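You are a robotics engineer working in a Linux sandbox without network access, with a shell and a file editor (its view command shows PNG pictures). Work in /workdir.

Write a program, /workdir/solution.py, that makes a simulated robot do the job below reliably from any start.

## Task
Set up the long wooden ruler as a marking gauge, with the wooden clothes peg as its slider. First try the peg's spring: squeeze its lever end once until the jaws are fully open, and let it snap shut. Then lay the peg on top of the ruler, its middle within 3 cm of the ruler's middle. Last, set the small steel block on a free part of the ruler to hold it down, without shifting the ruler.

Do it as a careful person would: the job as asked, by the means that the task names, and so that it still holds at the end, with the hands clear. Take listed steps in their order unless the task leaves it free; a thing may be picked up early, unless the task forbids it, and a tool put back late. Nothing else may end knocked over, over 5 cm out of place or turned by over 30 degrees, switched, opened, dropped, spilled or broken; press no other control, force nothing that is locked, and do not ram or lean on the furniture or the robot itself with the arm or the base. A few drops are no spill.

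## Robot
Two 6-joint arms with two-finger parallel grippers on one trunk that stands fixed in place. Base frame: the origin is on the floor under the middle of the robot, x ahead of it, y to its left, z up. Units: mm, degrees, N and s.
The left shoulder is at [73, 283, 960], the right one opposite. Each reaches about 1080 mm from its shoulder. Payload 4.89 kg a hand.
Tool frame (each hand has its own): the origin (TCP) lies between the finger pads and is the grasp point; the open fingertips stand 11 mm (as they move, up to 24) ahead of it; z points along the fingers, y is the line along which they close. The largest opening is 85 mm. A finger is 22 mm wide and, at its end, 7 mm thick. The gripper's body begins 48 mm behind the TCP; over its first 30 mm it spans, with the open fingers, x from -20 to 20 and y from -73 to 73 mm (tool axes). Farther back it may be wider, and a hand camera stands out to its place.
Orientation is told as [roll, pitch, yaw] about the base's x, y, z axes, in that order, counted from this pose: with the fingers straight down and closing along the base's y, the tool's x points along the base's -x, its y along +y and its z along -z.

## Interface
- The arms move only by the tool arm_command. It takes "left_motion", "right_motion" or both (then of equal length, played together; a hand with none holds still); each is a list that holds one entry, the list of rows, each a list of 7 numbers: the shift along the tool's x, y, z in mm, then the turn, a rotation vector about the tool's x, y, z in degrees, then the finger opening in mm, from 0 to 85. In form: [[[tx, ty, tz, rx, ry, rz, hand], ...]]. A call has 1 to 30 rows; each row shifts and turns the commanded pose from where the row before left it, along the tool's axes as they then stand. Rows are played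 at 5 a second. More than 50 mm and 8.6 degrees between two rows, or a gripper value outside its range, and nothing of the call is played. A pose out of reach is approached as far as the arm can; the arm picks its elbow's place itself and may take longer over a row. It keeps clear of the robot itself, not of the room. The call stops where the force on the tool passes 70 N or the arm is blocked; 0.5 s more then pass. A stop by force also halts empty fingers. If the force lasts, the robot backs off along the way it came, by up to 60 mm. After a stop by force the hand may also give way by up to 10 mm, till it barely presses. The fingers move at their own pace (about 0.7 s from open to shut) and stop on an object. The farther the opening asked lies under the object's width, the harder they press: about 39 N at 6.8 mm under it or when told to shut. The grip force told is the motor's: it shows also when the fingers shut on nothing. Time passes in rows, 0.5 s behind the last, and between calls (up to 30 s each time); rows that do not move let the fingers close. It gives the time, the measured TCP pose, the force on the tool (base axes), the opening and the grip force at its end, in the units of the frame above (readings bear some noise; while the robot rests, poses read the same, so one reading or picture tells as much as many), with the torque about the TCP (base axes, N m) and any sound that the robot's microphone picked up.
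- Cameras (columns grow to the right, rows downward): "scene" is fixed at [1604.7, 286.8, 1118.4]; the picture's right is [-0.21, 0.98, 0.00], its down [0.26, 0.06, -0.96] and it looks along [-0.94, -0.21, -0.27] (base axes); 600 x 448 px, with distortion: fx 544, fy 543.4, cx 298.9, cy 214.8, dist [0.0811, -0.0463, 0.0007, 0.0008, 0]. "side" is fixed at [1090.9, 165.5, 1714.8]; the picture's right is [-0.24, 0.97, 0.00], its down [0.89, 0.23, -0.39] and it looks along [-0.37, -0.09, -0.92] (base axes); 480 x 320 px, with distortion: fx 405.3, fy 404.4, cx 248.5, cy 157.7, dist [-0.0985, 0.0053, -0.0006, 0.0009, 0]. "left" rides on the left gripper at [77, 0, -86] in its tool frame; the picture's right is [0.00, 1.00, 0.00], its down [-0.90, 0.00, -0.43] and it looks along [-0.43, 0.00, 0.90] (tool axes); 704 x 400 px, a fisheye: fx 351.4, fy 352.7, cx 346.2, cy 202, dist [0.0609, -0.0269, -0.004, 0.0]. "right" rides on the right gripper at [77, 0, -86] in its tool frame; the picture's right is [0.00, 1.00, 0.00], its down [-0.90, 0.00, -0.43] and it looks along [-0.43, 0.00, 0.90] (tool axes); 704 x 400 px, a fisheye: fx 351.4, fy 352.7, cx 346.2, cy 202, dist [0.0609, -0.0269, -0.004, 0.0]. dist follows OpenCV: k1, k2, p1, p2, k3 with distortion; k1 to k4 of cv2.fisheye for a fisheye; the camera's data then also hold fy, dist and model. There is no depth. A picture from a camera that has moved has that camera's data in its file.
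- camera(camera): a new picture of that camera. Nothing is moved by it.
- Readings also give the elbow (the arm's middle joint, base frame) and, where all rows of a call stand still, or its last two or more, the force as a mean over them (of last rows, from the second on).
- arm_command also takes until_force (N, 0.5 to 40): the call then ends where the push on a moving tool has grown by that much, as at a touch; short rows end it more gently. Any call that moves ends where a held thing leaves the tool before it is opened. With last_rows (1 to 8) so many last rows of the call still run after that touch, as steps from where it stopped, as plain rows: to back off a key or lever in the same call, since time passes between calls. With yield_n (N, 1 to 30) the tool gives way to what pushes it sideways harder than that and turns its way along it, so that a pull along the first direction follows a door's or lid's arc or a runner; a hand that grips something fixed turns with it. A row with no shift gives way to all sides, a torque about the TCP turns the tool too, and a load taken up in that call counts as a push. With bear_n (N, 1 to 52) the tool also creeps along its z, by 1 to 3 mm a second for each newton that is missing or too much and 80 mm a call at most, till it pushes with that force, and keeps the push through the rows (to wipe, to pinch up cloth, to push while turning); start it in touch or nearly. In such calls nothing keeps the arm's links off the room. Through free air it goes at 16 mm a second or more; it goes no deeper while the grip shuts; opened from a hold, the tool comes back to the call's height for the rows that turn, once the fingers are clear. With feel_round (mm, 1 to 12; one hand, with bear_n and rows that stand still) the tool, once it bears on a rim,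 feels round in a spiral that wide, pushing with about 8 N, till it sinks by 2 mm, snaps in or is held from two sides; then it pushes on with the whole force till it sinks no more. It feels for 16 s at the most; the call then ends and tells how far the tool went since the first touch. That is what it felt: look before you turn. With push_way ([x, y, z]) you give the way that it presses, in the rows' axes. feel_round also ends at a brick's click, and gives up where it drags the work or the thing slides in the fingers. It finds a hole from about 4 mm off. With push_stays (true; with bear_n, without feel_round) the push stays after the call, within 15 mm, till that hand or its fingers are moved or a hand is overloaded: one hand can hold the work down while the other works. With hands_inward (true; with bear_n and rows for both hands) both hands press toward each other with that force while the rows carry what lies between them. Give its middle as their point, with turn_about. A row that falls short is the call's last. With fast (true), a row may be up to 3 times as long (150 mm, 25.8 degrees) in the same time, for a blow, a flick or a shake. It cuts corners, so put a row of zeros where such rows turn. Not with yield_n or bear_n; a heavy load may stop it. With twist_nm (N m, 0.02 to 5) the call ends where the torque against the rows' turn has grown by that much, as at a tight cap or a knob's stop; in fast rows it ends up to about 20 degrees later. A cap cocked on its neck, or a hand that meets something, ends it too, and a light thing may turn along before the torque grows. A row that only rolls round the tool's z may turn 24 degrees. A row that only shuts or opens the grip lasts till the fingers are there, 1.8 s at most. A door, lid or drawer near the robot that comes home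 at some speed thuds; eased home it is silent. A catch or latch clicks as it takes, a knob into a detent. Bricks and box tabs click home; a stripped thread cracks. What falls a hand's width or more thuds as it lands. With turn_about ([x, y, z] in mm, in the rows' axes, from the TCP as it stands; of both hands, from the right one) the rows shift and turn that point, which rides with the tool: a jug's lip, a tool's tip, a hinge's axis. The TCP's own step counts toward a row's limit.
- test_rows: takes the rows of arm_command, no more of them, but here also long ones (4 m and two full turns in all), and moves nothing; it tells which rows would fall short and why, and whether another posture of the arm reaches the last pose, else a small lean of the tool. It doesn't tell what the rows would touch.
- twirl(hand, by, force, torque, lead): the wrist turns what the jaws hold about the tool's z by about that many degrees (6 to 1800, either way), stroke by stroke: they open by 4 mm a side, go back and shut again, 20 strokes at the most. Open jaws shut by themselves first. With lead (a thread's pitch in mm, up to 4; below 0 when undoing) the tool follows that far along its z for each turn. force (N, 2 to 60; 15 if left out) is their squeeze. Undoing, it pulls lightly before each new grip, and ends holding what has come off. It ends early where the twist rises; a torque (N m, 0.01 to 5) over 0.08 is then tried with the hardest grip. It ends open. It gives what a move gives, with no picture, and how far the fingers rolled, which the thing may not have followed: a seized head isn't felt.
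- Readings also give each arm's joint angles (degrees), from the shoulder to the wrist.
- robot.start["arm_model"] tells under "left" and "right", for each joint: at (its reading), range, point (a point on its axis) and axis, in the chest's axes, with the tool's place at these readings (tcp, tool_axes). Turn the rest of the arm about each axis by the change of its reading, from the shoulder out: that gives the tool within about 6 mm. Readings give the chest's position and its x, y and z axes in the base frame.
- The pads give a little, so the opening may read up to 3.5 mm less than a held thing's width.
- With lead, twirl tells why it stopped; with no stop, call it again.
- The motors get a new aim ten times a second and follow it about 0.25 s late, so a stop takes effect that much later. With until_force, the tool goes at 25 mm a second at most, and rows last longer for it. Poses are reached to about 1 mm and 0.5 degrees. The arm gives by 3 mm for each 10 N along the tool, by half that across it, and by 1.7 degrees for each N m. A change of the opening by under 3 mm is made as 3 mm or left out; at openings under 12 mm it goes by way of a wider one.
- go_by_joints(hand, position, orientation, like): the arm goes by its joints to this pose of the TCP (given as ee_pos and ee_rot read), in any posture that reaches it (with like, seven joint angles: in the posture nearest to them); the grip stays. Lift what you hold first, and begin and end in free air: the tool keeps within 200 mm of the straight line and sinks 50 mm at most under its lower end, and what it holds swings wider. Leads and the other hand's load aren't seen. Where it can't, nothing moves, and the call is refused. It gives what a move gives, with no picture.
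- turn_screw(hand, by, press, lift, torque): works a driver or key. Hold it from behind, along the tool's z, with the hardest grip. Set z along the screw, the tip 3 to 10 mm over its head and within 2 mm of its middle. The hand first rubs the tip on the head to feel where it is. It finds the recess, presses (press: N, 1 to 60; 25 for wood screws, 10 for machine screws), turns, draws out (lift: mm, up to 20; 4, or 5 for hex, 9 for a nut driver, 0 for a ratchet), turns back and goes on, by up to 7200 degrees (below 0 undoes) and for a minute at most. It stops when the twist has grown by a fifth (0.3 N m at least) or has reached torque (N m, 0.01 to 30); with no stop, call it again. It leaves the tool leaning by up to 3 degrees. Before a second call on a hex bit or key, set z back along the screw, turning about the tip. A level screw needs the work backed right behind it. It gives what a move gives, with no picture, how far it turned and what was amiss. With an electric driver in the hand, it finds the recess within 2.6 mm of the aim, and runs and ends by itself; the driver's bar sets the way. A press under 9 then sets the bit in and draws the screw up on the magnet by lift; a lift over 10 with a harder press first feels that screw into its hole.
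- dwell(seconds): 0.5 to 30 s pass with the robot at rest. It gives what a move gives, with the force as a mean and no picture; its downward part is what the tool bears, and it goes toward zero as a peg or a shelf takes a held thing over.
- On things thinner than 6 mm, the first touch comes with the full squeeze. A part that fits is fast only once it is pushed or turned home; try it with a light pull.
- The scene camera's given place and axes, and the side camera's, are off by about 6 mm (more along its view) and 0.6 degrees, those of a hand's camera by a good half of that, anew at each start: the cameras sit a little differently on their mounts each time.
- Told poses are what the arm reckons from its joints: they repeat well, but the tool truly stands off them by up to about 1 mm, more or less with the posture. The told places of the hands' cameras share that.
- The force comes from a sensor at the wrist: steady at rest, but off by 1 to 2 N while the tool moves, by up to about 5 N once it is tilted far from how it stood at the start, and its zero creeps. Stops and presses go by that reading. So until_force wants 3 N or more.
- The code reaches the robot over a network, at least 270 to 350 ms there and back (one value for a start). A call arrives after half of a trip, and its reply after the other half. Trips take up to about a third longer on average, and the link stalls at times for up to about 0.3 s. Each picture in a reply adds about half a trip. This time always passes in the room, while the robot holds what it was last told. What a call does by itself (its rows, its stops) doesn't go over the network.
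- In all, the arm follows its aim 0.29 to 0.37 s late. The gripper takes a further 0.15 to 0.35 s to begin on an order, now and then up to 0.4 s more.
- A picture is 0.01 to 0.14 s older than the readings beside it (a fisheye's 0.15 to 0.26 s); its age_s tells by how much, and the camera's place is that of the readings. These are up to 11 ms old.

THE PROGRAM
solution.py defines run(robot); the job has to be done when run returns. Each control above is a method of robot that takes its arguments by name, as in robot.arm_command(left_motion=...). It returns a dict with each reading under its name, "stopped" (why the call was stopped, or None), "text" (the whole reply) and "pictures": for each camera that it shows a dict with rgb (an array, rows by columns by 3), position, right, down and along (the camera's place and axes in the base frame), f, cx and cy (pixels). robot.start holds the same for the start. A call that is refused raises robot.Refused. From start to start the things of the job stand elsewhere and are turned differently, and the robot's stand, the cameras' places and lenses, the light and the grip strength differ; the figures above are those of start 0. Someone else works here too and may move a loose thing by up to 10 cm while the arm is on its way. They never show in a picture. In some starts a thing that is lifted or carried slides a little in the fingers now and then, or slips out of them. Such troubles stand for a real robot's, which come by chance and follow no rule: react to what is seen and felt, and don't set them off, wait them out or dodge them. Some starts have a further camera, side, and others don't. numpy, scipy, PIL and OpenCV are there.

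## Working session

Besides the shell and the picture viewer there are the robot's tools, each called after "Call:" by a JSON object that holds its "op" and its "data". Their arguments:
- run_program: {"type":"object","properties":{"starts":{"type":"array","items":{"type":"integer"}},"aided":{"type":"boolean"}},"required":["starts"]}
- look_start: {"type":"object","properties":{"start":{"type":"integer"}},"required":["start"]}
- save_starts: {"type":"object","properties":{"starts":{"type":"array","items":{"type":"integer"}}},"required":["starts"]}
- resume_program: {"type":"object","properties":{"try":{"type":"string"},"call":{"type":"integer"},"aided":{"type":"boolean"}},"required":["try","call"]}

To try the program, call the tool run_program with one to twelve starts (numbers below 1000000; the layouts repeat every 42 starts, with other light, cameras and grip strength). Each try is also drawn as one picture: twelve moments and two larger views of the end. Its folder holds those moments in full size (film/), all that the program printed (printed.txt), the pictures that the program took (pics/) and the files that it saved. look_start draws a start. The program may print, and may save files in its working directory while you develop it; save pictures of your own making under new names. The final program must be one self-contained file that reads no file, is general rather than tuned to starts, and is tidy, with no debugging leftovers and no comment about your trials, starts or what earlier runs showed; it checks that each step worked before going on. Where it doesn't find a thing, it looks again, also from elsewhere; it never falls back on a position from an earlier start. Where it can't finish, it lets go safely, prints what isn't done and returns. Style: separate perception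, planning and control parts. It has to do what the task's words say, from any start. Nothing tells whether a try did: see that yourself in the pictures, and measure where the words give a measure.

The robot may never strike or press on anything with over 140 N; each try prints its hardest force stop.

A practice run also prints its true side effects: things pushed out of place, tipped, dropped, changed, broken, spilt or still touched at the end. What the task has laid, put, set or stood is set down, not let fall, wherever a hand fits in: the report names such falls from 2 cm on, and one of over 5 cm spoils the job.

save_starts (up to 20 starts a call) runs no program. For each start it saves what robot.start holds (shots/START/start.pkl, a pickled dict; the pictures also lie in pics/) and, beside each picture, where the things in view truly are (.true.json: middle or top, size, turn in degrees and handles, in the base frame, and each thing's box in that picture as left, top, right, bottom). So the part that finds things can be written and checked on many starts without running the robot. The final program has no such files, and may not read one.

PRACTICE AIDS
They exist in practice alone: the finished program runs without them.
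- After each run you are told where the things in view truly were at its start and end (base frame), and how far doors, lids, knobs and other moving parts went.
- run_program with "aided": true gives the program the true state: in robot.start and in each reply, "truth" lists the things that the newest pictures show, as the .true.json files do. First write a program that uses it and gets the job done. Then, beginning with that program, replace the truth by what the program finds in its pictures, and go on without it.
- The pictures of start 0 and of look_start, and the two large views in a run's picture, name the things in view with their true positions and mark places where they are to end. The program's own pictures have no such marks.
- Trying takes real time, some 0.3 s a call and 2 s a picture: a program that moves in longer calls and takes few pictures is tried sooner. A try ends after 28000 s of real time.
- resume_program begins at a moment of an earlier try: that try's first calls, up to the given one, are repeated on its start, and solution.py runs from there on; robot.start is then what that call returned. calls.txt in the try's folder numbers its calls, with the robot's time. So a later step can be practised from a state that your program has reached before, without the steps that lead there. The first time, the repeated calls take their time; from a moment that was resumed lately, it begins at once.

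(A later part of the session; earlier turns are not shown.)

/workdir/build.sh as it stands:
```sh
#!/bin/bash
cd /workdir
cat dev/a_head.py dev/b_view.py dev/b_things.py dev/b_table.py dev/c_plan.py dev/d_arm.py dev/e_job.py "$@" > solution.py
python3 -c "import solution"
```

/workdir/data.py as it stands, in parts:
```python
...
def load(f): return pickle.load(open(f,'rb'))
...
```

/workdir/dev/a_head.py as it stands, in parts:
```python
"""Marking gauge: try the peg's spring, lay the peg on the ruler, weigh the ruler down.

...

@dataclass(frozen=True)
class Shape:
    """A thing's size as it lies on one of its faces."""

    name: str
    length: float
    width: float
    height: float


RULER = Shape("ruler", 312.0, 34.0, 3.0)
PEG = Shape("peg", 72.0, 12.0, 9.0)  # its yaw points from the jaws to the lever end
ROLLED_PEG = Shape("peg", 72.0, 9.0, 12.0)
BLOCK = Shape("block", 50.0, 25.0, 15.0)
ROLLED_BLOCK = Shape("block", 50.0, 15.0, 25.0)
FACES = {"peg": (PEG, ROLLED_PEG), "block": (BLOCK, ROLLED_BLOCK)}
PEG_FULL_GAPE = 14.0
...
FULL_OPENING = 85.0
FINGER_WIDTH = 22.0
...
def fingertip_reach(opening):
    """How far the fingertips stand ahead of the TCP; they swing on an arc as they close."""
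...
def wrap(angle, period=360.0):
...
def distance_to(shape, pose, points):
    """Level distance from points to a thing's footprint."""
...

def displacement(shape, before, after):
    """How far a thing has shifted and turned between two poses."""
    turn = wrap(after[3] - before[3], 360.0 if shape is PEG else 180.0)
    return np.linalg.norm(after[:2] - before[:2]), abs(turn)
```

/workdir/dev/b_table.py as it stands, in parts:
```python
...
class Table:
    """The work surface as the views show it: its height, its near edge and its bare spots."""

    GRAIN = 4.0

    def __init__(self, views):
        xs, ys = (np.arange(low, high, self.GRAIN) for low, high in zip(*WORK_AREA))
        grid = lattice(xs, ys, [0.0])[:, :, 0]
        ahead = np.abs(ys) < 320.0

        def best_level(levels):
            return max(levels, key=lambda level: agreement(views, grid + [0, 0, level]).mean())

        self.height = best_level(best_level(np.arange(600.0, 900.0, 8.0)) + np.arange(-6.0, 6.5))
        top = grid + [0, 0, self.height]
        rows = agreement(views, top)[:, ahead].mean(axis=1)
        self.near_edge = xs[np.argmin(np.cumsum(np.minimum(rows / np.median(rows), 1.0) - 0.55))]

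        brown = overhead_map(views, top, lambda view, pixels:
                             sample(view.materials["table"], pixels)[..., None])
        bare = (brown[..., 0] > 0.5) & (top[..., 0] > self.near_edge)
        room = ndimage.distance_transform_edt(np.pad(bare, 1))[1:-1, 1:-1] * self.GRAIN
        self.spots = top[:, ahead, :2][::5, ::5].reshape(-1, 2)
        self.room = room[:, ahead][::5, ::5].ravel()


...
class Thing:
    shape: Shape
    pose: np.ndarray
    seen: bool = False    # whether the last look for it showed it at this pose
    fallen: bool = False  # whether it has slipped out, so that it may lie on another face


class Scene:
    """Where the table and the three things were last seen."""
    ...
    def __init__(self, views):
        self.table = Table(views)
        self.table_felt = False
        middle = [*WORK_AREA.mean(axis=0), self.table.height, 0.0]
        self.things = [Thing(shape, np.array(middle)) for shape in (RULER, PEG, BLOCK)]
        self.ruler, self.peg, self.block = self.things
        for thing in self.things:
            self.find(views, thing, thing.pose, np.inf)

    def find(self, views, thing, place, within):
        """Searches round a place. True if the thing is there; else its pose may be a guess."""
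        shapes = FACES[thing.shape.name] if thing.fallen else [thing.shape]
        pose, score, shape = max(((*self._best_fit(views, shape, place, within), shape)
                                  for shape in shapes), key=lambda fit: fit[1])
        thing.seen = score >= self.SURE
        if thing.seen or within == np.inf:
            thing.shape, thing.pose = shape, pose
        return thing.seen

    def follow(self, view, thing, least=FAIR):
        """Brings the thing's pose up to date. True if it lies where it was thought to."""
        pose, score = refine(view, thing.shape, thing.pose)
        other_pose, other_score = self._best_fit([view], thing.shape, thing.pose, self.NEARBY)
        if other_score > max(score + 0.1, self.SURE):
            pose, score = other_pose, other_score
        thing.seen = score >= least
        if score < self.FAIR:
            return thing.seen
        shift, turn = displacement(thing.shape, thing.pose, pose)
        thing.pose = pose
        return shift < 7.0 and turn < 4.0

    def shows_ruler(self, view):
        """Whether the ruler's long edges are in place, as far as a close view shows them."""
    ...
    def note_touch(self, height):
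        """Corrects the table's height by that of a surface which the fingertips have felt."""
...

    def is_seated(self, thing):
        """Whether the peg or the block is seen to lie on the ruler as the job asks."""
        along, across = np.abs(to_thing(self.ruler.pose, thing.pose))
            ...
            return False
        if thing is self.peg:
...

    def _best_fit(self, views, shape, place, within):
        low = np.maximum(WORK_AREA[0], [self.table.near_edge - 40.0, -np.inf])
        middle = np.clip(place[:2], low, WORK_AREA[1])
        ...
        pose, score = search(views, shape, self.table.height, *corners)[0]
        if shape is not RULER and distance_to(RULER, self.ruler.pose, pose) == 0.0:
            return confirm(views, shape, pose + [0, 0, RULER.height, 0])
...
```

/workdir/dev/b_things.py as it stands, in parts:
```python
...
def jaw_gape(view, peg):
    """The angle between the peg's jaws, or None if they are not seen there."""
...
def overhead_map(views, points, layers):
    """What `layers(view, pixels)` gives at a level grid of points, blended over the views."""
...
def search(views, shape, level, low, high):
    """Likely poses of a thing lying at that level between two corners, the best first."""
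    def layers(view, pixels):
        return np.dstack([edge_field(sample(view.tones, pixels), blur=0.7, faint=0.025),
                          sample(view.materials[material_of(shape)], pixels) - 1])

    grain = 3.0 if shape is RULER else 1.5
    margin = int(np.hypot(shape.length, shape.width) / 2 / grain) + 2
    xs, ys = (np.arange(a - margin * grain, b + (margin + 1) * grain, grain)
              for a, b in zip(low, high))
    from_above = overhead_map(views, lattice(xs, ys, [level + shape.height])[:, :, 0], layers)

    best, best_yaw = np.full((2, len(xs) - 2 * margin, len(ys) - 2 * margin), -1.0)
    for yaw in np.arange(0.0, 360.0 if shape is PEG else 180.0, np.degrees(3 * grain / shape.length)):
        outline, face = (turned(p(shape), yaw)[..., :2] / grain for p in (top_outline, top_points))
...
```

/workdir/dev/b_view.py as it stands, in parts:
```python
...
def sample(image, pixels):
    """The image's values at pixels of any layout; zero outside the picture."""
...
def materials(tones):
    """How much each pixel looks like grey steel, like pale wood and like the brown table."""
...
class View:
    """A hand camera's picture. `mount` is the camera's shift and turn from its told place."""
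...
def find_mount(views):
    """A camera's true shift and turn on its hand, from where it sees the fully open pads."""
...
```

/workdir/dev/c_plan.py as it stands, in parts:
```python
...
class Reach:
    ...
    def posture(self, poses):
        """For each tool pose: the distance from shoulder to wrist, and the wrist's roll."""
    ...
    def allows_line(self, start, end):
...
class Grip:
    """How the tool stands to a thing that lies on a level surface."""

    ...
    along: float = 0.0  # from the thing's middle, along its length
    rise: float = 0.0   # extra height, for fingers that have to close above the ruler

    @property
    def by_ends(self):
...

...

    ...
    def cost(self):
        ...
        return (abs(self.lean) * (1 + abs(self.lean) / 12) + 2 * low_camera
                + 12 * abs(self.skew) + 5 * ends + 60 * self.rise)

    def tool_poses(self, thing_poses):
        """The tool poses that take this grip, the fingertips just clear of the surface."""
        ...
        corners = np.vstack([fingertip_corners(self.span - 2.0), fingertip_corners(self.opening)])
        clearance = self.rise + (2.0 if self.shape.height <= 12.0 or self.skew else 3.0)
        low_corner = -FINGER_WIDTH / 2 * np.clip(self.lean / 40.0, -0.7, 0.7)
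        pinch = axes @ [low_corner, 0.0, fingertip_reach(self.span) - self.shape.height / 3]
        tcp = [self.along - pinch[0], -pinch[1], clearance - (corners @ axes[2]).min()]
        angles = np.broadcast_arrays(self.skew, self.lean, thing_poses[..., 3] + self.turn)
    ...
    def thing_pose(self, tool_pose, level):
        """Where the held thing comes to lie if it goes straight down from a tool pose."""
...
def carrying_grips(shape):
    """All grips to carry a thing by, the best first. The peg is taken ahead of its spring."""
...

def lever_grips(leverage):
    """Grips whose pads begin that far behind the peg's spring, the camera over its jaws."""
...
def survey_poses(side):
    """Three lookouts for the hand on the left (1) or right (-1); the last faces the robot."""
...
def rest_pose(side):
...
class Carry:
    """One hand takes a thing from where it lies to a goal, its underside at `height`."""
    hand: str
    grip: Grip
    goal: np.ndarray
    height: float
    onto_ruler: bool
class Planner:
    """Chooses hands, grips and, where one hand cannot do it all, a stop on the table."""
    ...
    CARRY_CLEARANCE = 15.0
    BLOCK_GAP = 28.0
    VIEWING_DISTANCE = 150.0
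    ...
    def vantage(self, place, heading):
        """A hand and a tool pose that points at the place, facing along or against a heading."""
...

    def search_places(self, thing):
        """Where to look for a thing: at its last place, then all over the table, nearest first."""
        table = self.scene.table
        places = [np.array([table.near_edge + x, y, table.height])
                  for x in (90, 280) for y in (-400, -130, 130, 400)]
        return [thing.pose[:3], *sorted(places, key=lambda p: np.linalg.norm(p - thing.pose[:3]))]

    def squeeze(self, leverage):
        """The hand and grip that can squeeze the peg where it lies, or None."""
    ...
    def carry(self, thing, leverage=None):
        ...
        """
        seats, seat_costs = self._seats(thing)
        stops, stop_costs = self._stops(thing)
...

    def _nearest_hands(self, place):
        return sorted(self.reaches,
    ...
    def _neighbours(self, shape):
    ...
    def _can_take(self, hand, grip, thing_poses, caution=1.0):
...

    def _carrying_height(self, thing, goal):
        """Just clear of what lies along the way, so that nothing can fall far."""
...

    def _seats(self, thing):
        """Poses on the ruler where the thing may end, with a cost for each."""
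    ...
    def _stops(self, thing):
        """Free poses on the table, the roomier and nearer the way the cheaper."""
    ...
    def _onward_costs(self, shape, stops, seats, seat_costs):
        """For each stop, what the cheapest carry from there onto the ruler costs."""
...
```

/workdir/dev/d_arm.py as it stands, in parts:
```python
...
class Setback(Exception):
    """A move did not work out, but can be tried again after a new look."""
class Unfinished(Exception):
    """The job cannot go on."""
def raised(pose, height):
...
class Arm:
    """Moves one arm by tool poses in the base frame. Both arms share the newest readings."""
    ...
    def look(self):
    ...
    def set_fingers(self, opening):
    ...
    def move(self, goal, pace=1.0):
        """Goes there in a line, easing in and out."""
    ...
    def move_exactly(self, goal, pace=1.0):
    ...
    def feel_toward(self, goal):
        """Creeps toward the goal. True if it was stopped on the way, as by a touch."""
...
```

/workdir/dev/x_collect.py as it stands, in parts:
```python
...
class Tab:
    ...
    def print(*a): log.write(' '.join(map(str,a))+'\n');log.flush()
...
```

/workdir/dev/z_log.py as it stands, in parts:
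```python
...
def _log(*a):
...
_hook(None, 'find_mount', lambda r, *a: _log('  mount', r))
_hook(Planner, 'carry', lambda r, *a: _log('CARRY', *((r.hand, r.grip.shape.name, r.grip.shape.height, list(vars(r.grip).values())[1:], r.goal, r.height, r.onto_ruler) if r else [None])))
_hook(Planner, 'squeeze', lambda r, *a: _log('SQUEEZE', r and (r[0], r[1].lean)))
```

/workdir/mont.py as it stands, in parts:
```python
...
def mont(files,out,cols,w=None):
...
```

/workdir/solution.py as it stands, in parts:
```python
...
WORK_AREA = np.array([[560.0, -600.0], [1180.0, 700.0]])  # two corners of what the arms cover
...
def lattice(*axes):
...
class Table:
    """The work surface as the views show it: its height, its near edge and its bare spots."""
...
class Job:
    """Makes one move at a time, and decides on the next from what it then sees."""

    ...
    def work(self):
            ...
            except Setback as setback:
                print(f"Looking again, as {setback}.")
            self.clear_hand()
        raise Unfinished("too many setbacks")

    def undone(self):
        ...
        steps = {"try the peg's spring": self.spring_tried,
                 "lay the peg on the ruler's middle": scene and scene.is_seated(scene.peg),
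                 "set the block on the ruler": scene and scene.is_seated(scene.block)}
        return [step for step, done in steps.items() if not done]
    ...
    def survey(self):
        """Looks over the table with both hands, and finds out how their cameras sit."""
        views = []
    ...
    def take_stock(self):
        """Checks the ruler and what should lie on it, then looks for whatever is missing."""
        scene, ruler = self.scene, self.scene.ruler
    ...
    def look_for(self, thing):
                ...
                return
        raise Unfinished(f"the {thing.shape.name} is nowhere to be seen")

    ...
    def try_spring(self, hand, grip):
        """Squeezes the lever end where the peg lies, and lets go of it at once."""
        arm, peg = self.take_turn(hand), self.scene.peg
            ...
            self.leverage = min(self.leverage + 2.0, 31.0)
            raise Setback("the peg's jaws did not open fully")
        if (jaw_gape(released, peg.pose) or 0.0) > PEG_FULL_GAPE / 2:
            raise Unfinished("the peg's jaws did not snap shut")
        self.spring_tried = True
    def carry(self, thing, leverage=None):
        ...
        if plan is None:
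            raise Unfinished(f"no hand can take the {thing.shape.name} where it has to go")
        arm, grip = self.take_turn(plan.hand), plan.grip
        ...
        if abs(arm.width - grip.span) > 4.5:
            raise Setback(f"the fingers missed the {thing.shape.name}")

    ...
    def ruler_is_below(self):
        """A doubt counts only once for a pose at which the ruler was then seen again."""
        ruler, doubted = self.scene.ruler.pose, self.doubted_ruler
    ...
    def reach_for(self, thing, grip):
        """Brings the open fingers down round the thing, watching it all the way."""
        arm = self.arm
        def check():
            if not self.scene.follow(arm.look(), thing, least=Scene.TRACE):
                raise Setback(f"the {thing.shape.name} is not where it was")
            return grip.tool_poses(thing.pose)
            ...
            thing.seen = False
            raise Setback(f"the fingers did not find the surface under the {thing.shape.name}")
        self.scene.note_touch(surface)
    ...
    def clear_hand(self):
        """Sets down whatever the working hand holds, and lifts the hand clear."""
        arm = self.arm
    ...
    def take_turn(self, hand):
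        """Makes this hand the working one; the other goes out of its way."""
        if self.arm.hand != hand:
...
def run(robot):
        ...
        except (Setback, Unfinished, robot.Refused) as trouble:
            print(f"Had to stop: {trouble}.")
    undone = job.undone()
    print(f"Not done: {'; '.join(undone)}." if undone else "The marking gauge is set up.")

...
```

```bash
cd /workdir && python3 - <<'E'
def sub(f,*pairs):
    s=open(f).read()
    for a,b in pairs:
        if isinstance(a,tuple):
            i=s.index(a[0]);j=s.index(a[1],i);s=s[:i]+b+s[j:]
        else:
            assert s.count(a)==1,(f,a,s.count(a));s=s.replace(a,b)
    open(f,'w').write(s)
open('edit.py','w').write('''def sub(f,*pairs):
    s=open(f).read()
    for a,b in pairs:
        if isinstance(a,tuple):
            i=s.index(a[0]);j=s.index(a[1],i);s=s[:i]+b+s[j:]
        else:
            assert s.count(a)==1,(f,a,s.count(a));s=s.replace(a,b)
    open(f,'w').write(s)
''')
sub('dev/b_table.py',
(('        brown = overhead_map','@dataclass\nclass Thing'),'''        def layers(view, pixels):
            return np.dstack([1 - sample(view.materials[name], pixels) for name in ("table", "steel")])

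        unlike = overhead_map(views, top, layers) > 0.5
        on_table = top[..., 0] > self.near_edge
        room = ndimage.distance_transform_edt(np.pad(on_table & ~unlike[..., 0], 1))[1:-1, 1:-1]
        self.spots = top[:, ahead, :2][::5, ::5].reshape(-1, 2)
        self.room = room[:, ahead][::5, ::5].ravel() * self.GRAIN
        self.clutter = top[ndimage.binary_opening(on_table & unlike.all(-1), np.ones((3, 3)))]


'''),
('its height, its near edge and its bare spots."""','''its height and near edge, the room that
    spots on its bare wood have, and the points where something coloured lies on it."""'''),
('''    seen: bool = False    # whether the last look for it showed it at this pose
    fallen: bool = False  # whether it has slipped out, so that it may lie on another face
''','''    seen: bool = False   # whether the last look for it showed it at this pose
    upset: bool = False  # whether it got out of hand, so that it may lie on another face
'''),
(('            self.find(views, thing, thing.pose, np.inf)','        if thing.seen or'),'''            self.find(views, thing, thing.pose, np.inf)
            clutter = self.table.clutter
            self.table.clutter = clutter[distance_to(thing.shape, thing.pose, clutter) > 12.0]

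    def find(self, views, thing, place, within, least=SURE):
        """Searches round a place. True if the thing is there; else its pose may be a guess."""
        shapes = FACES[thing.shape.name] if thing.upset else [thing.shape]
        pose, score, shape = max(((*self._best_fit(views, shape, place, within), shape)
                                  for shape in shapes), key=lambda fit: fit[1])
        thing.seen = score >= least
'''))
sub('dev/a_head.py',('FACES = {"peg"','FACES = {"ruler": (RULER,), "peg"'))
sub('dev/c_plan.py',
('''has to close above the ruler
''' if False else '''have to close above the ruler
''','''have to close above the ruler
    rolling: bool = False  # by the very tips, so that the thing can be set on its next face
'''),
(('        clearance = self.rise','        tcp = [self.along'),'''        clearance = self.rise + np.interp(self.shape.height, [3, 9, 12, 15], [0.6, 2.0, 2.0, 3.0])
        low_corner = -FINGER_WIDTH / 2 * np.clip(self.lean / 40.0, -0.7, 0.7)
        pinch = axes @ [low_corner, 0.0, fingertip_reach(self.span) - self.shape.height / 3]
        if self.rolling:
            clearance, pinch = clearance - 1.0, axes @ [low_corner / 2, 0.0, fingertip_reach(self.span)]
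'''),
('def lever_grips(','''def rolling_grips(shape):
    """Pairs of grips, a quarter turn apart, that take a rolled thing and set it on its flat."""
    flat = FACES[shape.name][0]
    return [(Grip(shape, turn, first, rolling=True), Grip(flat, turn, second, rolling=True))
            for turn in (90, 270) for first, second in ((48, -42), (-42, 48))]


def lever_grips('''),
('''    grip: Grip
    goal''','''    grip: Grip
    end_grip: Grip
    goal'''),
('''    BLOCK_GAP =''','''    CLUTTER_HEIGHT = 30.0
    BLOCK_GAP ='''),
(('    def search_places','    def squeeze'),'''    def search_places(self, thing):
        """Places all over the table to look for a thing at, the nearest to its last one first."""
        table = self.scene.table
        places = [np.array([table.near_edge + x, y, table.height])
                  for x in (90, 280) for y in (-400, -130, 130, 400)]
        return sorted(places, key=lambda place: np.linalg.norm(place - thing.pose[:3]))

'''),
(('        seats, seat_costs = self._seats(thing)','    def _nearest_hands'),'''        flat = FACES[thing.shape.name][0]
        seats, seat_costs = self._seats(thing)
        stops, stop_costs = self._stops(thing)
        via_costs = stop_costs + self.CARRY_COST + self._onward_costs(flat, stops, seats, seat_costs)
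        if leverage:
            via_costs += self._unless_takeable(lever_grips(leverage)[:1], stops)
            seat_costs += np.inf

        plain = [(grip, grip) for grip in carrying_grips(thing.shape)]
        if thing.shape is flat:
            return self._cheapest(thing, plain, np.vstack([seats, stops]),
                                  np.concatenate([seat_costs, via_costs]))
        rolls = rolling_grips(thing.shape)
        stop_costs += self._unless_takeable([grip for grip, _ in rolls], stops)
        return (self._cheapest(thing, rolls, stops, via_costs)
                or self._cheapest(thing, plain, stops, stop_costs))

    def slide_ruler(self, goal):
        """A way to slide the ruler over the table by a free part of it, or None."""
        ruler = self.scene.ruler
        goal = np.array([*goal[:2], ruler.pose[2], ruler.pose[3] + wrap(goal[3] - ruler.pose[3], 180)])
        grips = [Grip(RULER, turn, 0, along=along) for turn in (0, 180)
                 for along in (0, -65, 65, -130, 130)]
        return self._cheapest(ruler, list(zip(grips, grips)), goal[None], np.zeros(1))

    def _cheapest(self, thing, grip_pairs, goals, goal_costs):
        best, best_cost = None, np.inf
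        for grip, end_grip in grip_pairs:
            for hand, reach in self.reaches.items():
                if (grip.cost + goal_costs.min(initial=np.inf) >= best_cost
                        or not self._can_take(hand, grip, thing.pose)[0]):
                    continue
                start, ends = grip.tool_poses(thing.pose), end_grip.tool_poses(goals)
                roll, end_rolls = reach.posture(start[None])[1], reach.posture(ends)[1]
                costs = grip.cost + goal_costs + 0.03 * abs(roll) + 0.05 * abs(end_rolls - roll)
                costs[~self._can_take(hand, end_grip, goals)] = np.inf
                for index in np.argsort(costs)[:20]:
                    if costs[index] < best_cost and reach.allows_line(start, ends[index]):
                        height = self._carrying_height(thing, goals[index])
                        best = Carry(hand, grip, end_grip, goals[index], height)
                        best_cost = costs[index]
        return best

'''),
('''    height: float
    onto_ruler: bool
''','''    height: float
'''),
(('    def _carrying_height','    def _seats'),'''    def _unless_takeable(self, grips, thing_poses):
        """An endless cost for each pose at which no hand has one of the grips in easy reach."""
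        takeable = [self._can_take(hand, grip, thing_poses, caution=3.0)
                    for hand in self.reaches for grip in grips]
        return np.where(np.any(takeable, axis=0), 0.0, np.inf)

    def _carrying_height(self, thing, goal):
        """Clear of what lies along the way, yet so low that nothing can fall far."""
        if thing is self.scene.ruler:
            return goal[2]
        table, way = self.scene.table, np.linspace(thing.pose, goal, 40)
        tops = [other.pose[2] + other.shape.height for other in self._neighbours(thing.shape)
                if other.shape is RULER or distance_to(other.shape, other.pose, way).min() < 48.0]
        if (np.linalg.norm(way[:, None, :2] - table.clutter[:, :2], axis=-1) < 40.0).any():
            tops.append(table.height + self.CLUTTER_HEIGHT)
        return max(tops) + self.CARRY_CLEARANCE

'''))
E
cat > dev/e_job.py <<'E'


class Job:
    """Makes one move at a time, and decides on the next from what it then sees."""

    MOST_MOVES = 40
    HOVER = 70.0

    def __init__(self, robot):
        readings = dict(robot.start)
        self.arms = {hand: Arm(robot, hand, readings) for hand in ("left", "right")}
        self.arm = self.arms["right"]
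        self.scene = self.planner = None
        self.leverage = 27.0
        self.spring_tried = False
        self.doubted_ruler = None
        self.ruler_home = None  # where the ruler belongs, while a fall has it out of place
        self.ruler_slides_left = 3

    def work(self):
        self.survey()
        for _ in range(self.MOST_MOVES):
            try:
                self.take_stock()
                if not self.undone():
                    return
                self.next_move()
            except Setback as setback:
                print(f"Looking again, as {setback}.")
            self.clear_hand()
        raise Unfinished("too many setbacks")

    def withdraw(self):
        self.clear_hand()
        self.arm.move(rest_pose(self.arm.side))

    def undone(self):
        scene = self.scene
        steps = {"try the peg's spring": self.spring_tried,
                 "lay the peg on the ruler's middle": scene and scene.is_seated(scene.peg),
                 "set the block on the ruler": scene and scene.is_seated(scene.block),
                 "keep the ruler in its place": self.ruler_home is None}
        return [step for step, done in steps.items() if not done]

    def next_move(self):
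        scene, planner = self.scene, self.planner
        if (self.ruler_home is not None and self.ruler_slides_left
                and (slide := planner.slide_ruler(self.ruler_home))):
            print("Sliding the ruler back to its place.")
            self.ruler_slides_left -= 1
            self.carry(scene.ruler, slide)
        elif not self.spring_tried:
            if squeeze := planner.squeeze(self.leverage):
                self.try_spring(*squeeze)
            else:
                self.carry(scene.peg, planner.carry(scene.peg, self.leverage))
        elif not scene.is_seated(scene.peg):
            self.carry(scene.peg, planner.carry(scene.peg))
        elif not scene.is_seated(scene.block):
            self.carry(scene.block, planner.carry(scene.block))
        else:
            raise Unfinished("the ruler cannot be put back")

    # ---- looking ---------------------------------------------------------------------

    def survey(self):
        """Looks over the table with both hands, and finds out how their cameras sit."""
        views = []
        for hand in self.arms:
            arm, told = self.take_turn(hand), []
            for pose in survey_poses(arm.side):
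                arm.move(pose)
                told.append(arm.look())
            arm.mount = find_mount(told)
            views += [View(view.picture, view.tool_pose, view.opening, arm.mount) for view in told]
        self.scene = Scene(views)
        self.planner = Planner({hand: arm.reach for hand, arm in self.arms.items()}, self.scene)

    def take_stock(self):
        """Checks the ruler and what should lie on it, then looks for whatever is missing."""
        scene, ruler = self.scene, self.scene.ruler
        mishap = any(thing.upset for thing in scene.things)
        home = self.ruler_home
        if mishap and home is None:
            home = ruler.pose.copy()
        if mishap or self.spring_tried or home is not None:
            expected = [thing for thing in scene.things if scene.is_over_ruler(thing.pose)]
            view = self.look_at(ruler.pose, ruler.pose[3] + 90.0)
            for thing in expected:
                scene.follow(view, thing)
        for thing in scene.things:
            if thing.upset or not thing.seen:
                self.look_for(thing)
        in_place = home is None or is_near(RULER, home, ruler.pose, shift=5.0, turn=2.5)
        self.ruler_home = None if in_place else home

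    def look_at(self, place, heading):
        hand, pose = self.planner.vantage(place, heading)
        arm = self.take_turn(hand)
        arm.move(pose)
        return arm.look()

    def look_for(self, thing):
        """Looks where the thing was, then all over the table, then closely where it was again."""
        searches = [(place, (135, 45), 220.0, Scene.SURE)
                    for place in (thing.pose, *self.planner.search_places(thing))]
        for place, turns, within, least in (*searches, (thing.pose, (90, 0), 60.0, Scene.FAIR)):
            views = [self.look_at(place, thing.pose[3] + turn) for turn in turns]
            if self.scene.find(views, thing, place, within, least):
                thing.upset = False
                return
        raise Unfinished(f"the {thing.shape.name} is nowhere to be seen")

    def ruler_is_below(self):
        """A doubt counts only once for a pose at which the ruler was then seen again."""
        ruler, doubted = self.scene.ruler.pose, self.doubted_ruler
        if self.scene.shows_ruler(self.arm.look()):
            return True
        self.doubted_ruler = ruler.copy()
        return doubted is not None and is_near(RULER, doubted, ruler, shift=4.0, turn=2.0)

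    # ---- handling --------------------------------------------------------------------

    def try_spring(self, hand, grip):
        """Squeezes the lever end where the peg lies, and lets go of it at once."""
        arm, peg = self.take_turn(hand), self.scene.peg
        self.reach_for(peg, grip)
        arm.set_fingers(0.0)
        squeezed = arm.look()
        arm.set_fingers(grip.opening)
        released = arm.look()

        gape = jaw_gape(squeezed, peg.pose)
        if gape is None and squeezed.opening > 2.0:
            gape = np.degrees((PEG.width - squeezed.opening) / self.leverage)
        self.scene.follow(released, peg)
        peg.upset = not peg.seen
        if gape is None or gape < PEG_FULL_GAPE - 2.0:
            self.leverage = min(self.leverage + 2.0, 31.0)
            raise Setback("the peg's jaws did not open fully")
        if (jaw_gape(released, peg.pose) or 0.0) > PEG_FULL_GAPE / 2:
            raise Unfinished("the peg's jaws did not snap shut")
        self.spring_tried = True

    def carry(self, thing, plan):
        """Takes the thing to the plan's goal, or back again if the ruler has gone from there."""
        if plan is None:
            raise Unfinished(f"no hand can take the {thing.shape.name} where it has to go")
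        arm, scene = self.take_turn(plan.hand), self.scene
        self.reach_for(thing, plan.grip)
        thing.seen, thing.upset = False, True
        arm.set_fingers(plan.grip.span - 12.0)
        if abs(arm.width - plan.grip.span) > 4.5:
            raise Setback(f"the fingers missed the {thing.shape.name}")

        above_start = raised(plan.grip.tool_poses(thing.pose), plan.height - thing.pose[2])
        above_goal = raised(plan.end_grip.tool_poses(plan.goal), plan.height - plan.goal[2])
        try:
            arm.move(above_start, pace=0.5)
            arm.move_exactly(above_goal, pace=0.6)
            if thing is not scene.ruler and scene.is_over_ruler(plan.goal) and not self.ruler_is_below():
                print(f"Taking the {thing.shape.name} back, as the ruler is not where it was.")
                arm.move_exactly(above_start, pace=0.6)
            self.lower_load()
        finally:
            thing.pose = plan.end_grip.thing_pose(arm.pose, plan.goal[2])
        thing.shape, thing.upset = plan.end_grip.shape, not arm.holds_something
        self.let_go()
        self.clear_hand()
        if not scene.is_over_ruler(thing.pose):
            scene.follow(arm.look(), thing, least=Scene.SURE)
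            thing.upset |= not thing.seen

    def reach_for(self, thing, grip):
        """Brings the open fingers down round the thing, watching it all the way."""
        arm, scene = self.arm, self.scene

        def checked_goal():
            view = arm.look()
            if not (scene.shows_ruler(view) if thing is scene.ruler
                    else scene.follow(view, thing, least=Scene.TRACE)):
                raise Setback(f"the {thing.shape.name} is not where it was")
            return grip.tool_poses(thing.pose)

        arm.move(raised(grip.tool_poses(thing.pose), self.HOVER))
        goal = checked_goal()
        arm.opening = grip.opening
        arm.move_exactly(raised(goal, max(thing.shape.height, BLOCK.height) + 5.0))
        touched = arm.feel_toward(raised(checked_goal(), -20.0))
        surface = arm.fingertip_height
        if not touched or abs(surface - thing.pose[2]) > (6.0 if scene.table_felt else 12.0):
            thing.seen = False
            raise Setback(f"the fingers did not find the surface under the {thing.shape.name}")
        scene.note_touch(surface)
        excess = max(surface - thing.pose[2] - grip.rise, 0.0)
        arm.move_exactly(raised(grip.tool_poses(thing.pose), excess))
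        arm.move_exactly(raised(checked_goal(), excess))

    def lower_load(self):
        """Lowers what the hand holds till it rests; a touch high up is felt for once more."""
        arm, table = self.arm, self.scene.table
        for _ in range(2):
            arm.feel_toward(raised(arm.pose, table.height - arm.fingertip_height - 6.0))
            if arm.fingertip_height < table.height + 11.0 or not arm.holds_something:
                return

    def let_go(self):
        self.arm.set_fingers(self.arm.width + 18.0)

    def clear_hand(self):
        """Sets down whatever the working hand holds, and lifts the hand clear."""
        arm = self.arm
        if arm.holds_something:
            self.lower_load()
            self.let_go()
        if self.scene and arm.fingertip_height < self.scene.table.height + self.HOVER - 10.0:
            arm.move(raised(arm.pose, self.HOVER), pace=0.5)
        if arm.opening < FULL_OPENING:
            arm.set_fingers(FULL_OPENING)

    def take_turn(self, hand):
        """Makes this hand the working one; the other goes out of its way."""
        if self.arm.hand != hand:
            self.arm.move(rest_pose(self.arm.side))
            self.arm = self.arms[hand]
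        return self.arm


def run(robot):
    job = Job(robot)
    for stage in (job.work, job.withdraw):
        try:
            stage()
        except (Setback, Unfinished, robot.Refused) as trouble:
            print(f"Had to stop: {trouble}.")
    undone = job.undone()
    print(f"Not done: {'; '.join(undone)}." if undone else "The marking gauge is set up.")
E
python3 - <<'E'
import sys;sys.path.insert(0,'/workdir')
from edit import sub
sub('/workdir/dev/a_head.py',('''def displacement(shape, before, after):
    """How far a thing has shifted and turned between two poses."""
    turn = wrap(after[3] - before[3], 360.0 if shape is PEG else 180.0)
    return np.linalg.norm(after[:2] - before[:2]), abs(turn)
''','''def is_near(shape, pose, other, shift, turn):
    """Whether two poses of a thing differ by less than that shift and turn."""
    return (np.linalg.norm(other[:2] - pose[:2]) < shift
            and abs(wrap(other[3] - pose[3], 360.0 if shape is PEG else 180.0)) < turn)
'''))
sub('/workdir/dev/b_table.py',('''        shift, turn = displacement(thing.shape, thing.pose, pose)
        thing.pose = pose
        return shift < 7.0 and turn < 4.0
''','''        thing.pose, before = pose, thing.pose
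        return is_near(thing.shape, before, pose, shift=7.0, turn=4.0)
'''),
('''    def is_seated(''','''    def is_over_ruler(self, pose):
        return distance_to(RULER, self.ruler.pose, pose) == 0.0

    def is_seated('''),
("shape is not RULER and distance_to(RULER, self.ruler.pose, pose) == 0.0","shape is not RULER and self.is_over_ruler(pose)"),
("@dataclass\nclass Thing","@dataclass(eq=False)\nclass Thing"))
sub('/workdir/dev/z_log.py',("r.onto_ruler","bool(a[0].scene.is_over_ruler(r.goal))"))
E
cat > dev/z_roll.py <<'E'

# practice only: begins by laying peg and block on their sides, and later pretends the ruler belongs elsewhere
_survey = Job.survey
def _survey2(self):
    _survey(self); sc = self.scene
    for thing, rolled in ((sc.peg, ROLLED_PEG), (sc.block, ROLLED_BLOCK)):
        for _ in range(3):
            if thing.shape is rolled: break
            pairs = [(Grip(thing.shape, t, a, rolling=True), Grip(rolled, t, b, rolling=True)) for t in (90, 270) for a, b in ((48, -42), (-42, 48))]
            plan = self.planner._cheapest(thing, pairs, *self.planner._stops(thing))
            if plan is None: break
            try: self.carry(thing, plan)
            except Setback as e: print('prep', e)
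            self.clear_hand(); thing.upset = True; self.take_stock()
        print('prepared', thing.shape.height); _log('PREPARED')
Job.survey = _survey2
_next = Job.next_move
def _next2(self):
    if self.scene.is_seated(self.scene.peg) and not hasattr(self, 'faked'):
        self.faked = True; self.ruler_home = self.scene.ruler.pose + [10, -6, 0, 5]; print('home', self.ruler_home.round(1).tolist())
    _next(self)
Job.next_move = _next2
E
./build.sh dev/z_log.py dev/z_roll.py
```

```text
(no output)
```

Call:
{"op": "run_program", "data": {"starts": [85,89,96]}}

```text
start 85: the program ran to its end; ended at 530 s after 200 calls; force stops 0; side effects: none; picture: runs/013_start85/film.png
truly, at the start (base frame, mm): clothes peg lever middle [887.0, -29.0, 764.0], turned to -0.0 degrees (shut 0.0, open 14.0); clothes peg middle [881.0, -25.0, 764.0], turned -90.0 degrees; ruler middle [757.0, 366.0, 761.0], turned 85.0 degrees; steel block middle [720.0, 91.0, 767.0], turned -73.0 degrees
truly, at the end (base frame, mm): clothes peg lever middle [770.0, 357.0, 767.0], turned to -0.0 degrees (shut 0.0, open 14.0); clothes peg middle [764.0, 360.0, 767.0], turned -91.0 degrees; ruler middle [767.0, 360.0, 761.0], turned 89.0 degrees; steel block middle [769.0, 448.0, 770.0], turned -1.0 degrees
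truly, parts that move: clothes peg lever turns from 0 (shut) to 14 (open) degrees: -0 at the start, -0 to 14.1 on the way, -0 at the end; dial turns from 0 (shut) to 355 (open) degrees: 0 at the start, 0 to 0 on the way, 0 at the end; water mister trigger turns from 0 (shut) to 20 (open) degrees: -0 at the start, -0 to -0 on the way, -0 at the end
prep the peg is not where it was
prepared 12.0
prepared 25.0
home [767.1, 357.9, 758.9, 89.6]
Sliding the ruler back to its place.
Looking again, as the fingers missed the ruler.
Sliding the ruler back to its place.
The marking gauge is set up.

start 89: the program ran to its end; ended at 712 s after 253 calls; force stops 0; side effects: none; picture: runs/013_start89/film.png
truly, at the start (base frame, mm): clothes peg lever middle [832.0, -143.0, 764.0], turned to -0.0 degrees (shut 0.0, open 14.0); clothes peg middle [826.0, -139.0, 764.0], turned -90.0 degrees; ruler middle [758.0, 3.0, 761.0], turned 92.0 degrees; steel block middle [888.0, 17.0, 767.0], turned 149.0 degrees
truly, at the end (base frame, mm): clothes peg lever middle [770.0, -6.0, 767.0], turned to -0.0 degrees (shut 0.0, open 14.0); clothes peg middle [764.0, -4.0, 767.0], turned -83.0 degrees; ruler middle [767.0, -3.0, 761.0], turned 97.0 degrees; steel block middle [756.0, 82.0, 770.0], turned -172.0 degrees
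truly, parts that move: clothes peg lever turns from 0 (shut) to 14 (open) degrees: -0 at the start, -0 to 14.1 on the way, -0 at the end; dial turns from 0 (shut) to 355 (open) degrees: 0 at the start, 0 to 0 on the way, 0 at the end; water mister trigger turns from 0 (shut) to 20 (open) degrees: -0 at the start, -0 to -0 on the way, -0 at the end
prepared 12.0
prepared 25.0
home [768.1, -2.3, 759.5, 96.8]
Sliding the ruler back to its place.
The marking gauge is set up.

start 96: the program ran to its end; ended at 738 s after 259 calls; force stops 0; side effects: none; picture: runs/013_start96/film.png
truly, at the start (base frame, mm): clothes peg lever middle [887.0, -190.0, 764.0], turned to -0.0 degrees (shut 0.0, open 14.0); clothes peg middle [881.0, -186.0, 764.0], turned -90.0 degrees; ruler middle [790.0, 347.0, 761.0], turned 51.0 degrees; steel block middle [829.0, 155.0, 767.0], turned -122.0 degrees; wing tissue middle [1020.0, -375.0, 760.0], its own corners [[988.0, -285.0, 760.0], [978.0, -460.0, 760.0], [1052.0, -464.0, 760.0], [1062.0, -289.0, 760.0]], 100% lying open; wing frame middle [1030.0, -170.0, 762.0], turned -86.0 degrees
truly, at the end (base frame, mm): clothes peg lever middle [800.0, 342.0, 767.0], turned to -0.0 degrees (shut 0.0, open 14.0); clothes peg middle [803.0, 335.0, 767.0], turned 55.0 degrees; ruler middle [799.0, 339.0, 761.0], turned 56.0 degrees; steel block middle [748.0, 265.0, 770.0], turned -34.0 degrees
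truly, parts that move: clothes peg lever turns from 0 (shut) to 14 (open) degrees: -0 at the start, -0 to 14.1 on the way, -0 at the end; dial turns from 0 (shut) to 355 (open) degrees: 0 at the start, 0 to 0 on the way, 0 at the end; water mister trigger turns from 0 (shut) to 20 (open) degrees: -0 at the start, -0 to -0 on the way, -0 at the end
prep the peg is not where it was
prep the load slipped out
prepared 12.0
prepared 25.0
home [800.2, 340.1, 760.3, 55.8]
Sliding the ruler back to its place.
Looking again, as the load slipped out.
Sliding the ruler back to its place.
The marking gauge is set up.
```

```bash
cd /workdir && for k in 89 96; do echo == $k; grep 'CARRY\|PREP\|SQUE\| fit ' runs/013_start$k/log.txt | tail -n +4 | cut -c1-100; done; for k in 85 96; do echo == $k; grep -B5 -A1 'fingers 22.0' runs/013_start$k/log.txt | cut -c1-90; done
```

```text
== 89
  fit peg 9.0 [750.66, -237.58, 759.82, 78.38] 0.73
  fit peg 12.0 [751.53, -237.54, 759.82, 77.46] 0.44
  fit peg 9.0 [769.03, -241.97, 759.82, 59.4] 0.74
  fit peg 12.0 [766.81, -240.29, 759.82, 60.44] 0.48
  fit peg 9.0 [767.68, -238.04, 759.82, 80.59] 0.42
  fit peg 12.0 [767.84, -237.35, 759.82, 79.4] 0.7
PREPARED
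  fit block 15.0 [909.35, 446.33, 759.48, 90.31] 0.35
  fit block 25.0 [756.91, 247.45, 759.48, 40.66] 0.85
PREPARED
SQUEEZE None
CARRY right peg 12.0 [270, -42, 0.0, 0.0, 0.0, True] [760.0, -236.0, 759.48, 60.0] 777.48 False
  fit peg 9.0 [768.76, -240.87, 759.48, 59.69] 0.48
  fit peg 12.0 [769.43, -240.2, 759.48, 58.62] 0.71
SQUEEZE None
CARRY right peg 12.0 [270, 48, 0.0, 0.0, 0.0, True] [760.0, -236.0, 759.48, 80.0] 777.48 False
SQUEEZE ('right', 0)
CARRY right peg 9.0 [0, 0, 0, -5.0, 0.0, False] [758.18, 3.46, 762.48, 91.76] 777.48 True
CARRY left block 25.0 [270, 48, 0.0, 0.0, 0.0, True] [760.0, 244.0, 759.48, 60.0] 777.48 False
CARRY left block 15.0 [0, 0, 0, 0.0, 0.0, False] [756.78, 84.22, 762.48, -262.67] 777.48 True
== 96
  fit peg 9.0 [929.62, -217.31, 762.0, 101.38] 0.73
  fit peg 12.0 [926.75, -217.27, 762.0, 102.21] 0.36
  fit peg 9.0 [918.76, -206.0, 760.42, 112.91] 0.73
  fit peg 12.0 [916.21, -206.51, 760.42, 113.95] 0.38
  fit peg 9.0 [767.33, -46.89, 760.32, 180.61] 0.44
  fit peg 12.0 [766.53, -47.12, 760.32, 180.21] 0.73
PREPARED
  fit block 15.0 [645.74, 130.57, 760.32, 90.4] 0.36
  fit block 25.0 [766.44, 89.36, 760.32, 122.0] 0.84
PREPARED
SQUEEZE None
CARRY right peg 12.0 [270, 48, 0.0, 0.0, 0.0, True] [760.0, -16.0, 760.32, 160.0] 778.32 False
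  fit peg 9.0 [757.87, -23.09, 760.32, 162.13] 0.43
  fit peg 12.0 [757.21, -23.14, 760.32, 161.51] 0.72
SQUEEZE None
CARRY left peg 12.0 [90, 48, 0.0, 0.0, 0.0, True] [760.0, -16.0, 760.32, 180.0] 778.32 False
SQUEEZE ('right', 0)
CARRY left peg 9.0 [180, 0, 0, -5.0, 0.0, False] [790.36, 346.04, 763.32, 230.77] 800.32 True
  fit ruler 3.0 [797.41, 344.37, 760.32, 49.32] 0.72
CARRY left block 25.0 [90, 48, 0.0, 0.0, 0.0, True] [760.0, 84.0, 760.32, 140.0] 778.32 False
CARRY left block 15.0 [180, 0, 0, 0.0, 0.0, False] [748.25, 264.27, 763.32, 235.49] 778.32 True
== 85
look 41 359.3 left [769.8, 493.2, 802.6, 0.2, -0.2, 84.9] 52.4
  shows_ruler True
  feel True 759.25 52.4 [-0.2, 0.1, 1.0]
look 42 366.6 left [769.4, 493.1, 783.7, -0.2, 0.1, 84.5] 52.4
  shows_ruler True
  fingers 22.0 22.4 0.1
  fingers 85.0 85.2 0.1
--
look 47 402.9 left [768.4, 493.8, 802.2, 0.0, -0.1, 84.7] 52.4
  shows_ruler True
  feel True 759.25 52.4 [0.0, 0.2, 0.8]
look 48 408.4 left [768.6, 493.0, 782.9, 0.0, -0.1, 84.7] 52.4
  shows_ruler True
  fingers 22.0 34.0 33.5
  feel True 759.66 34.0 [0.0, 0.3, 0.7]
== 96
look 54 556.4 left [872.9, 447.1, 804.4, 0.1, 0.1, 50.7] 51.9
  shows_ruler True
  feel True 760.66 51.9 [0.2, 0.7, 2.9]
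look 55 564.2 left [871.9, 446.6, 784.6, -0.3, 0.1, 51.1] 51.9
  shows_ruler True
  fingers 22.0 33.9 36.8
  fingers 85.0 84.9 0.1
--
look 60 598.0 left [882.4, 442.7, 804.6, -0.4, 0.0, 49.4] 51.9
  shows_ruler True
  feel True 760.42 51.9 [1.2, 0.6, 1.3]
look 61 603.9 left [882.5, 442.4, 784.4, 0.0, -0.1, 49.4] 51.9
  shows_ruler True
  fingers 22.0 33.9 36.9
  feel True 761.43 33.9 [1.9, -0.5, 1.5]
```

```bash
cd /workdir && export OMP_NUM_THREADS=1 && python3 - <<'E'
from edit import sub
sub('dev/c_plan.py',("[0.6, 2.0, 2.0, 3.0]","[0.0, 2.0, 2.0, 3.0]"),("+ 60 * self.rise)","+ 60 * self.rise + abs(self.along) / 20)"))
E
./build.sh && cp solution.py cur.py && cat > t17.py <<'E'
from cur import *
import pickle,glob,sys
from mont import mont
A=[]
for r in sorted(sum([glob.glob('runs/%s_*'%a) for a in sys.argv[1:]],[])):
    D=[pickle.load(open(f,'rb')) for f in sorted(glob.glob(r+'/0[0-5].pkl'))]
    M=[np.array(eval(l.split('mount')[1])) for l in open(r+'/log.txt') if 'mount' in l]
    V=[View(*d[:3],M[i//3]) for i,d in enumerate(D)];T=Table(V)
    top=lattice(*(np.arange(a,b,4.) for a,b in zip(*WORK_AREA)),[T.height])[:,:,0]
    im=overhead_map(V,top,lambda v,u:sample(v.picture['rgb'],u))[:,:,::-1].astype(np.uint8).copy()
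    im[tuple(((T.clutter[:,:2]-WORK_AREA[0])/4).round().astype(int).T)]=(255,0,0);im[int((T.near_edge-560)/4)]=(0,255,0)
    A.append(im)
mont(A,'v/a.png',4,360)
E
python3 t17.py 011 013
```

```text
(no output)
```

View /workdir/v/a.png

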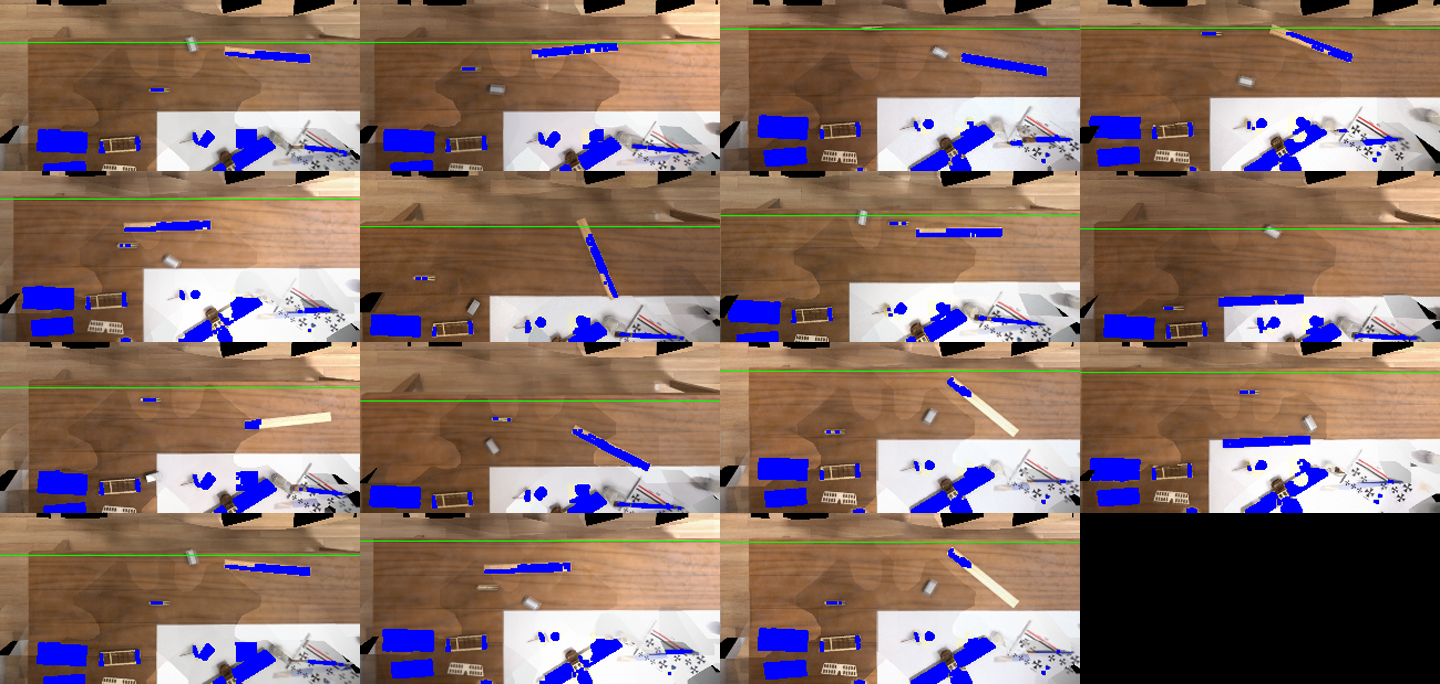

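```bash
cd /workdir && sed -i 's/near_edge - 40.0/near_edge - 60.0/' dev/b_table.py && ./build.sh dev/z_log.py
```

```text
(no output)
```

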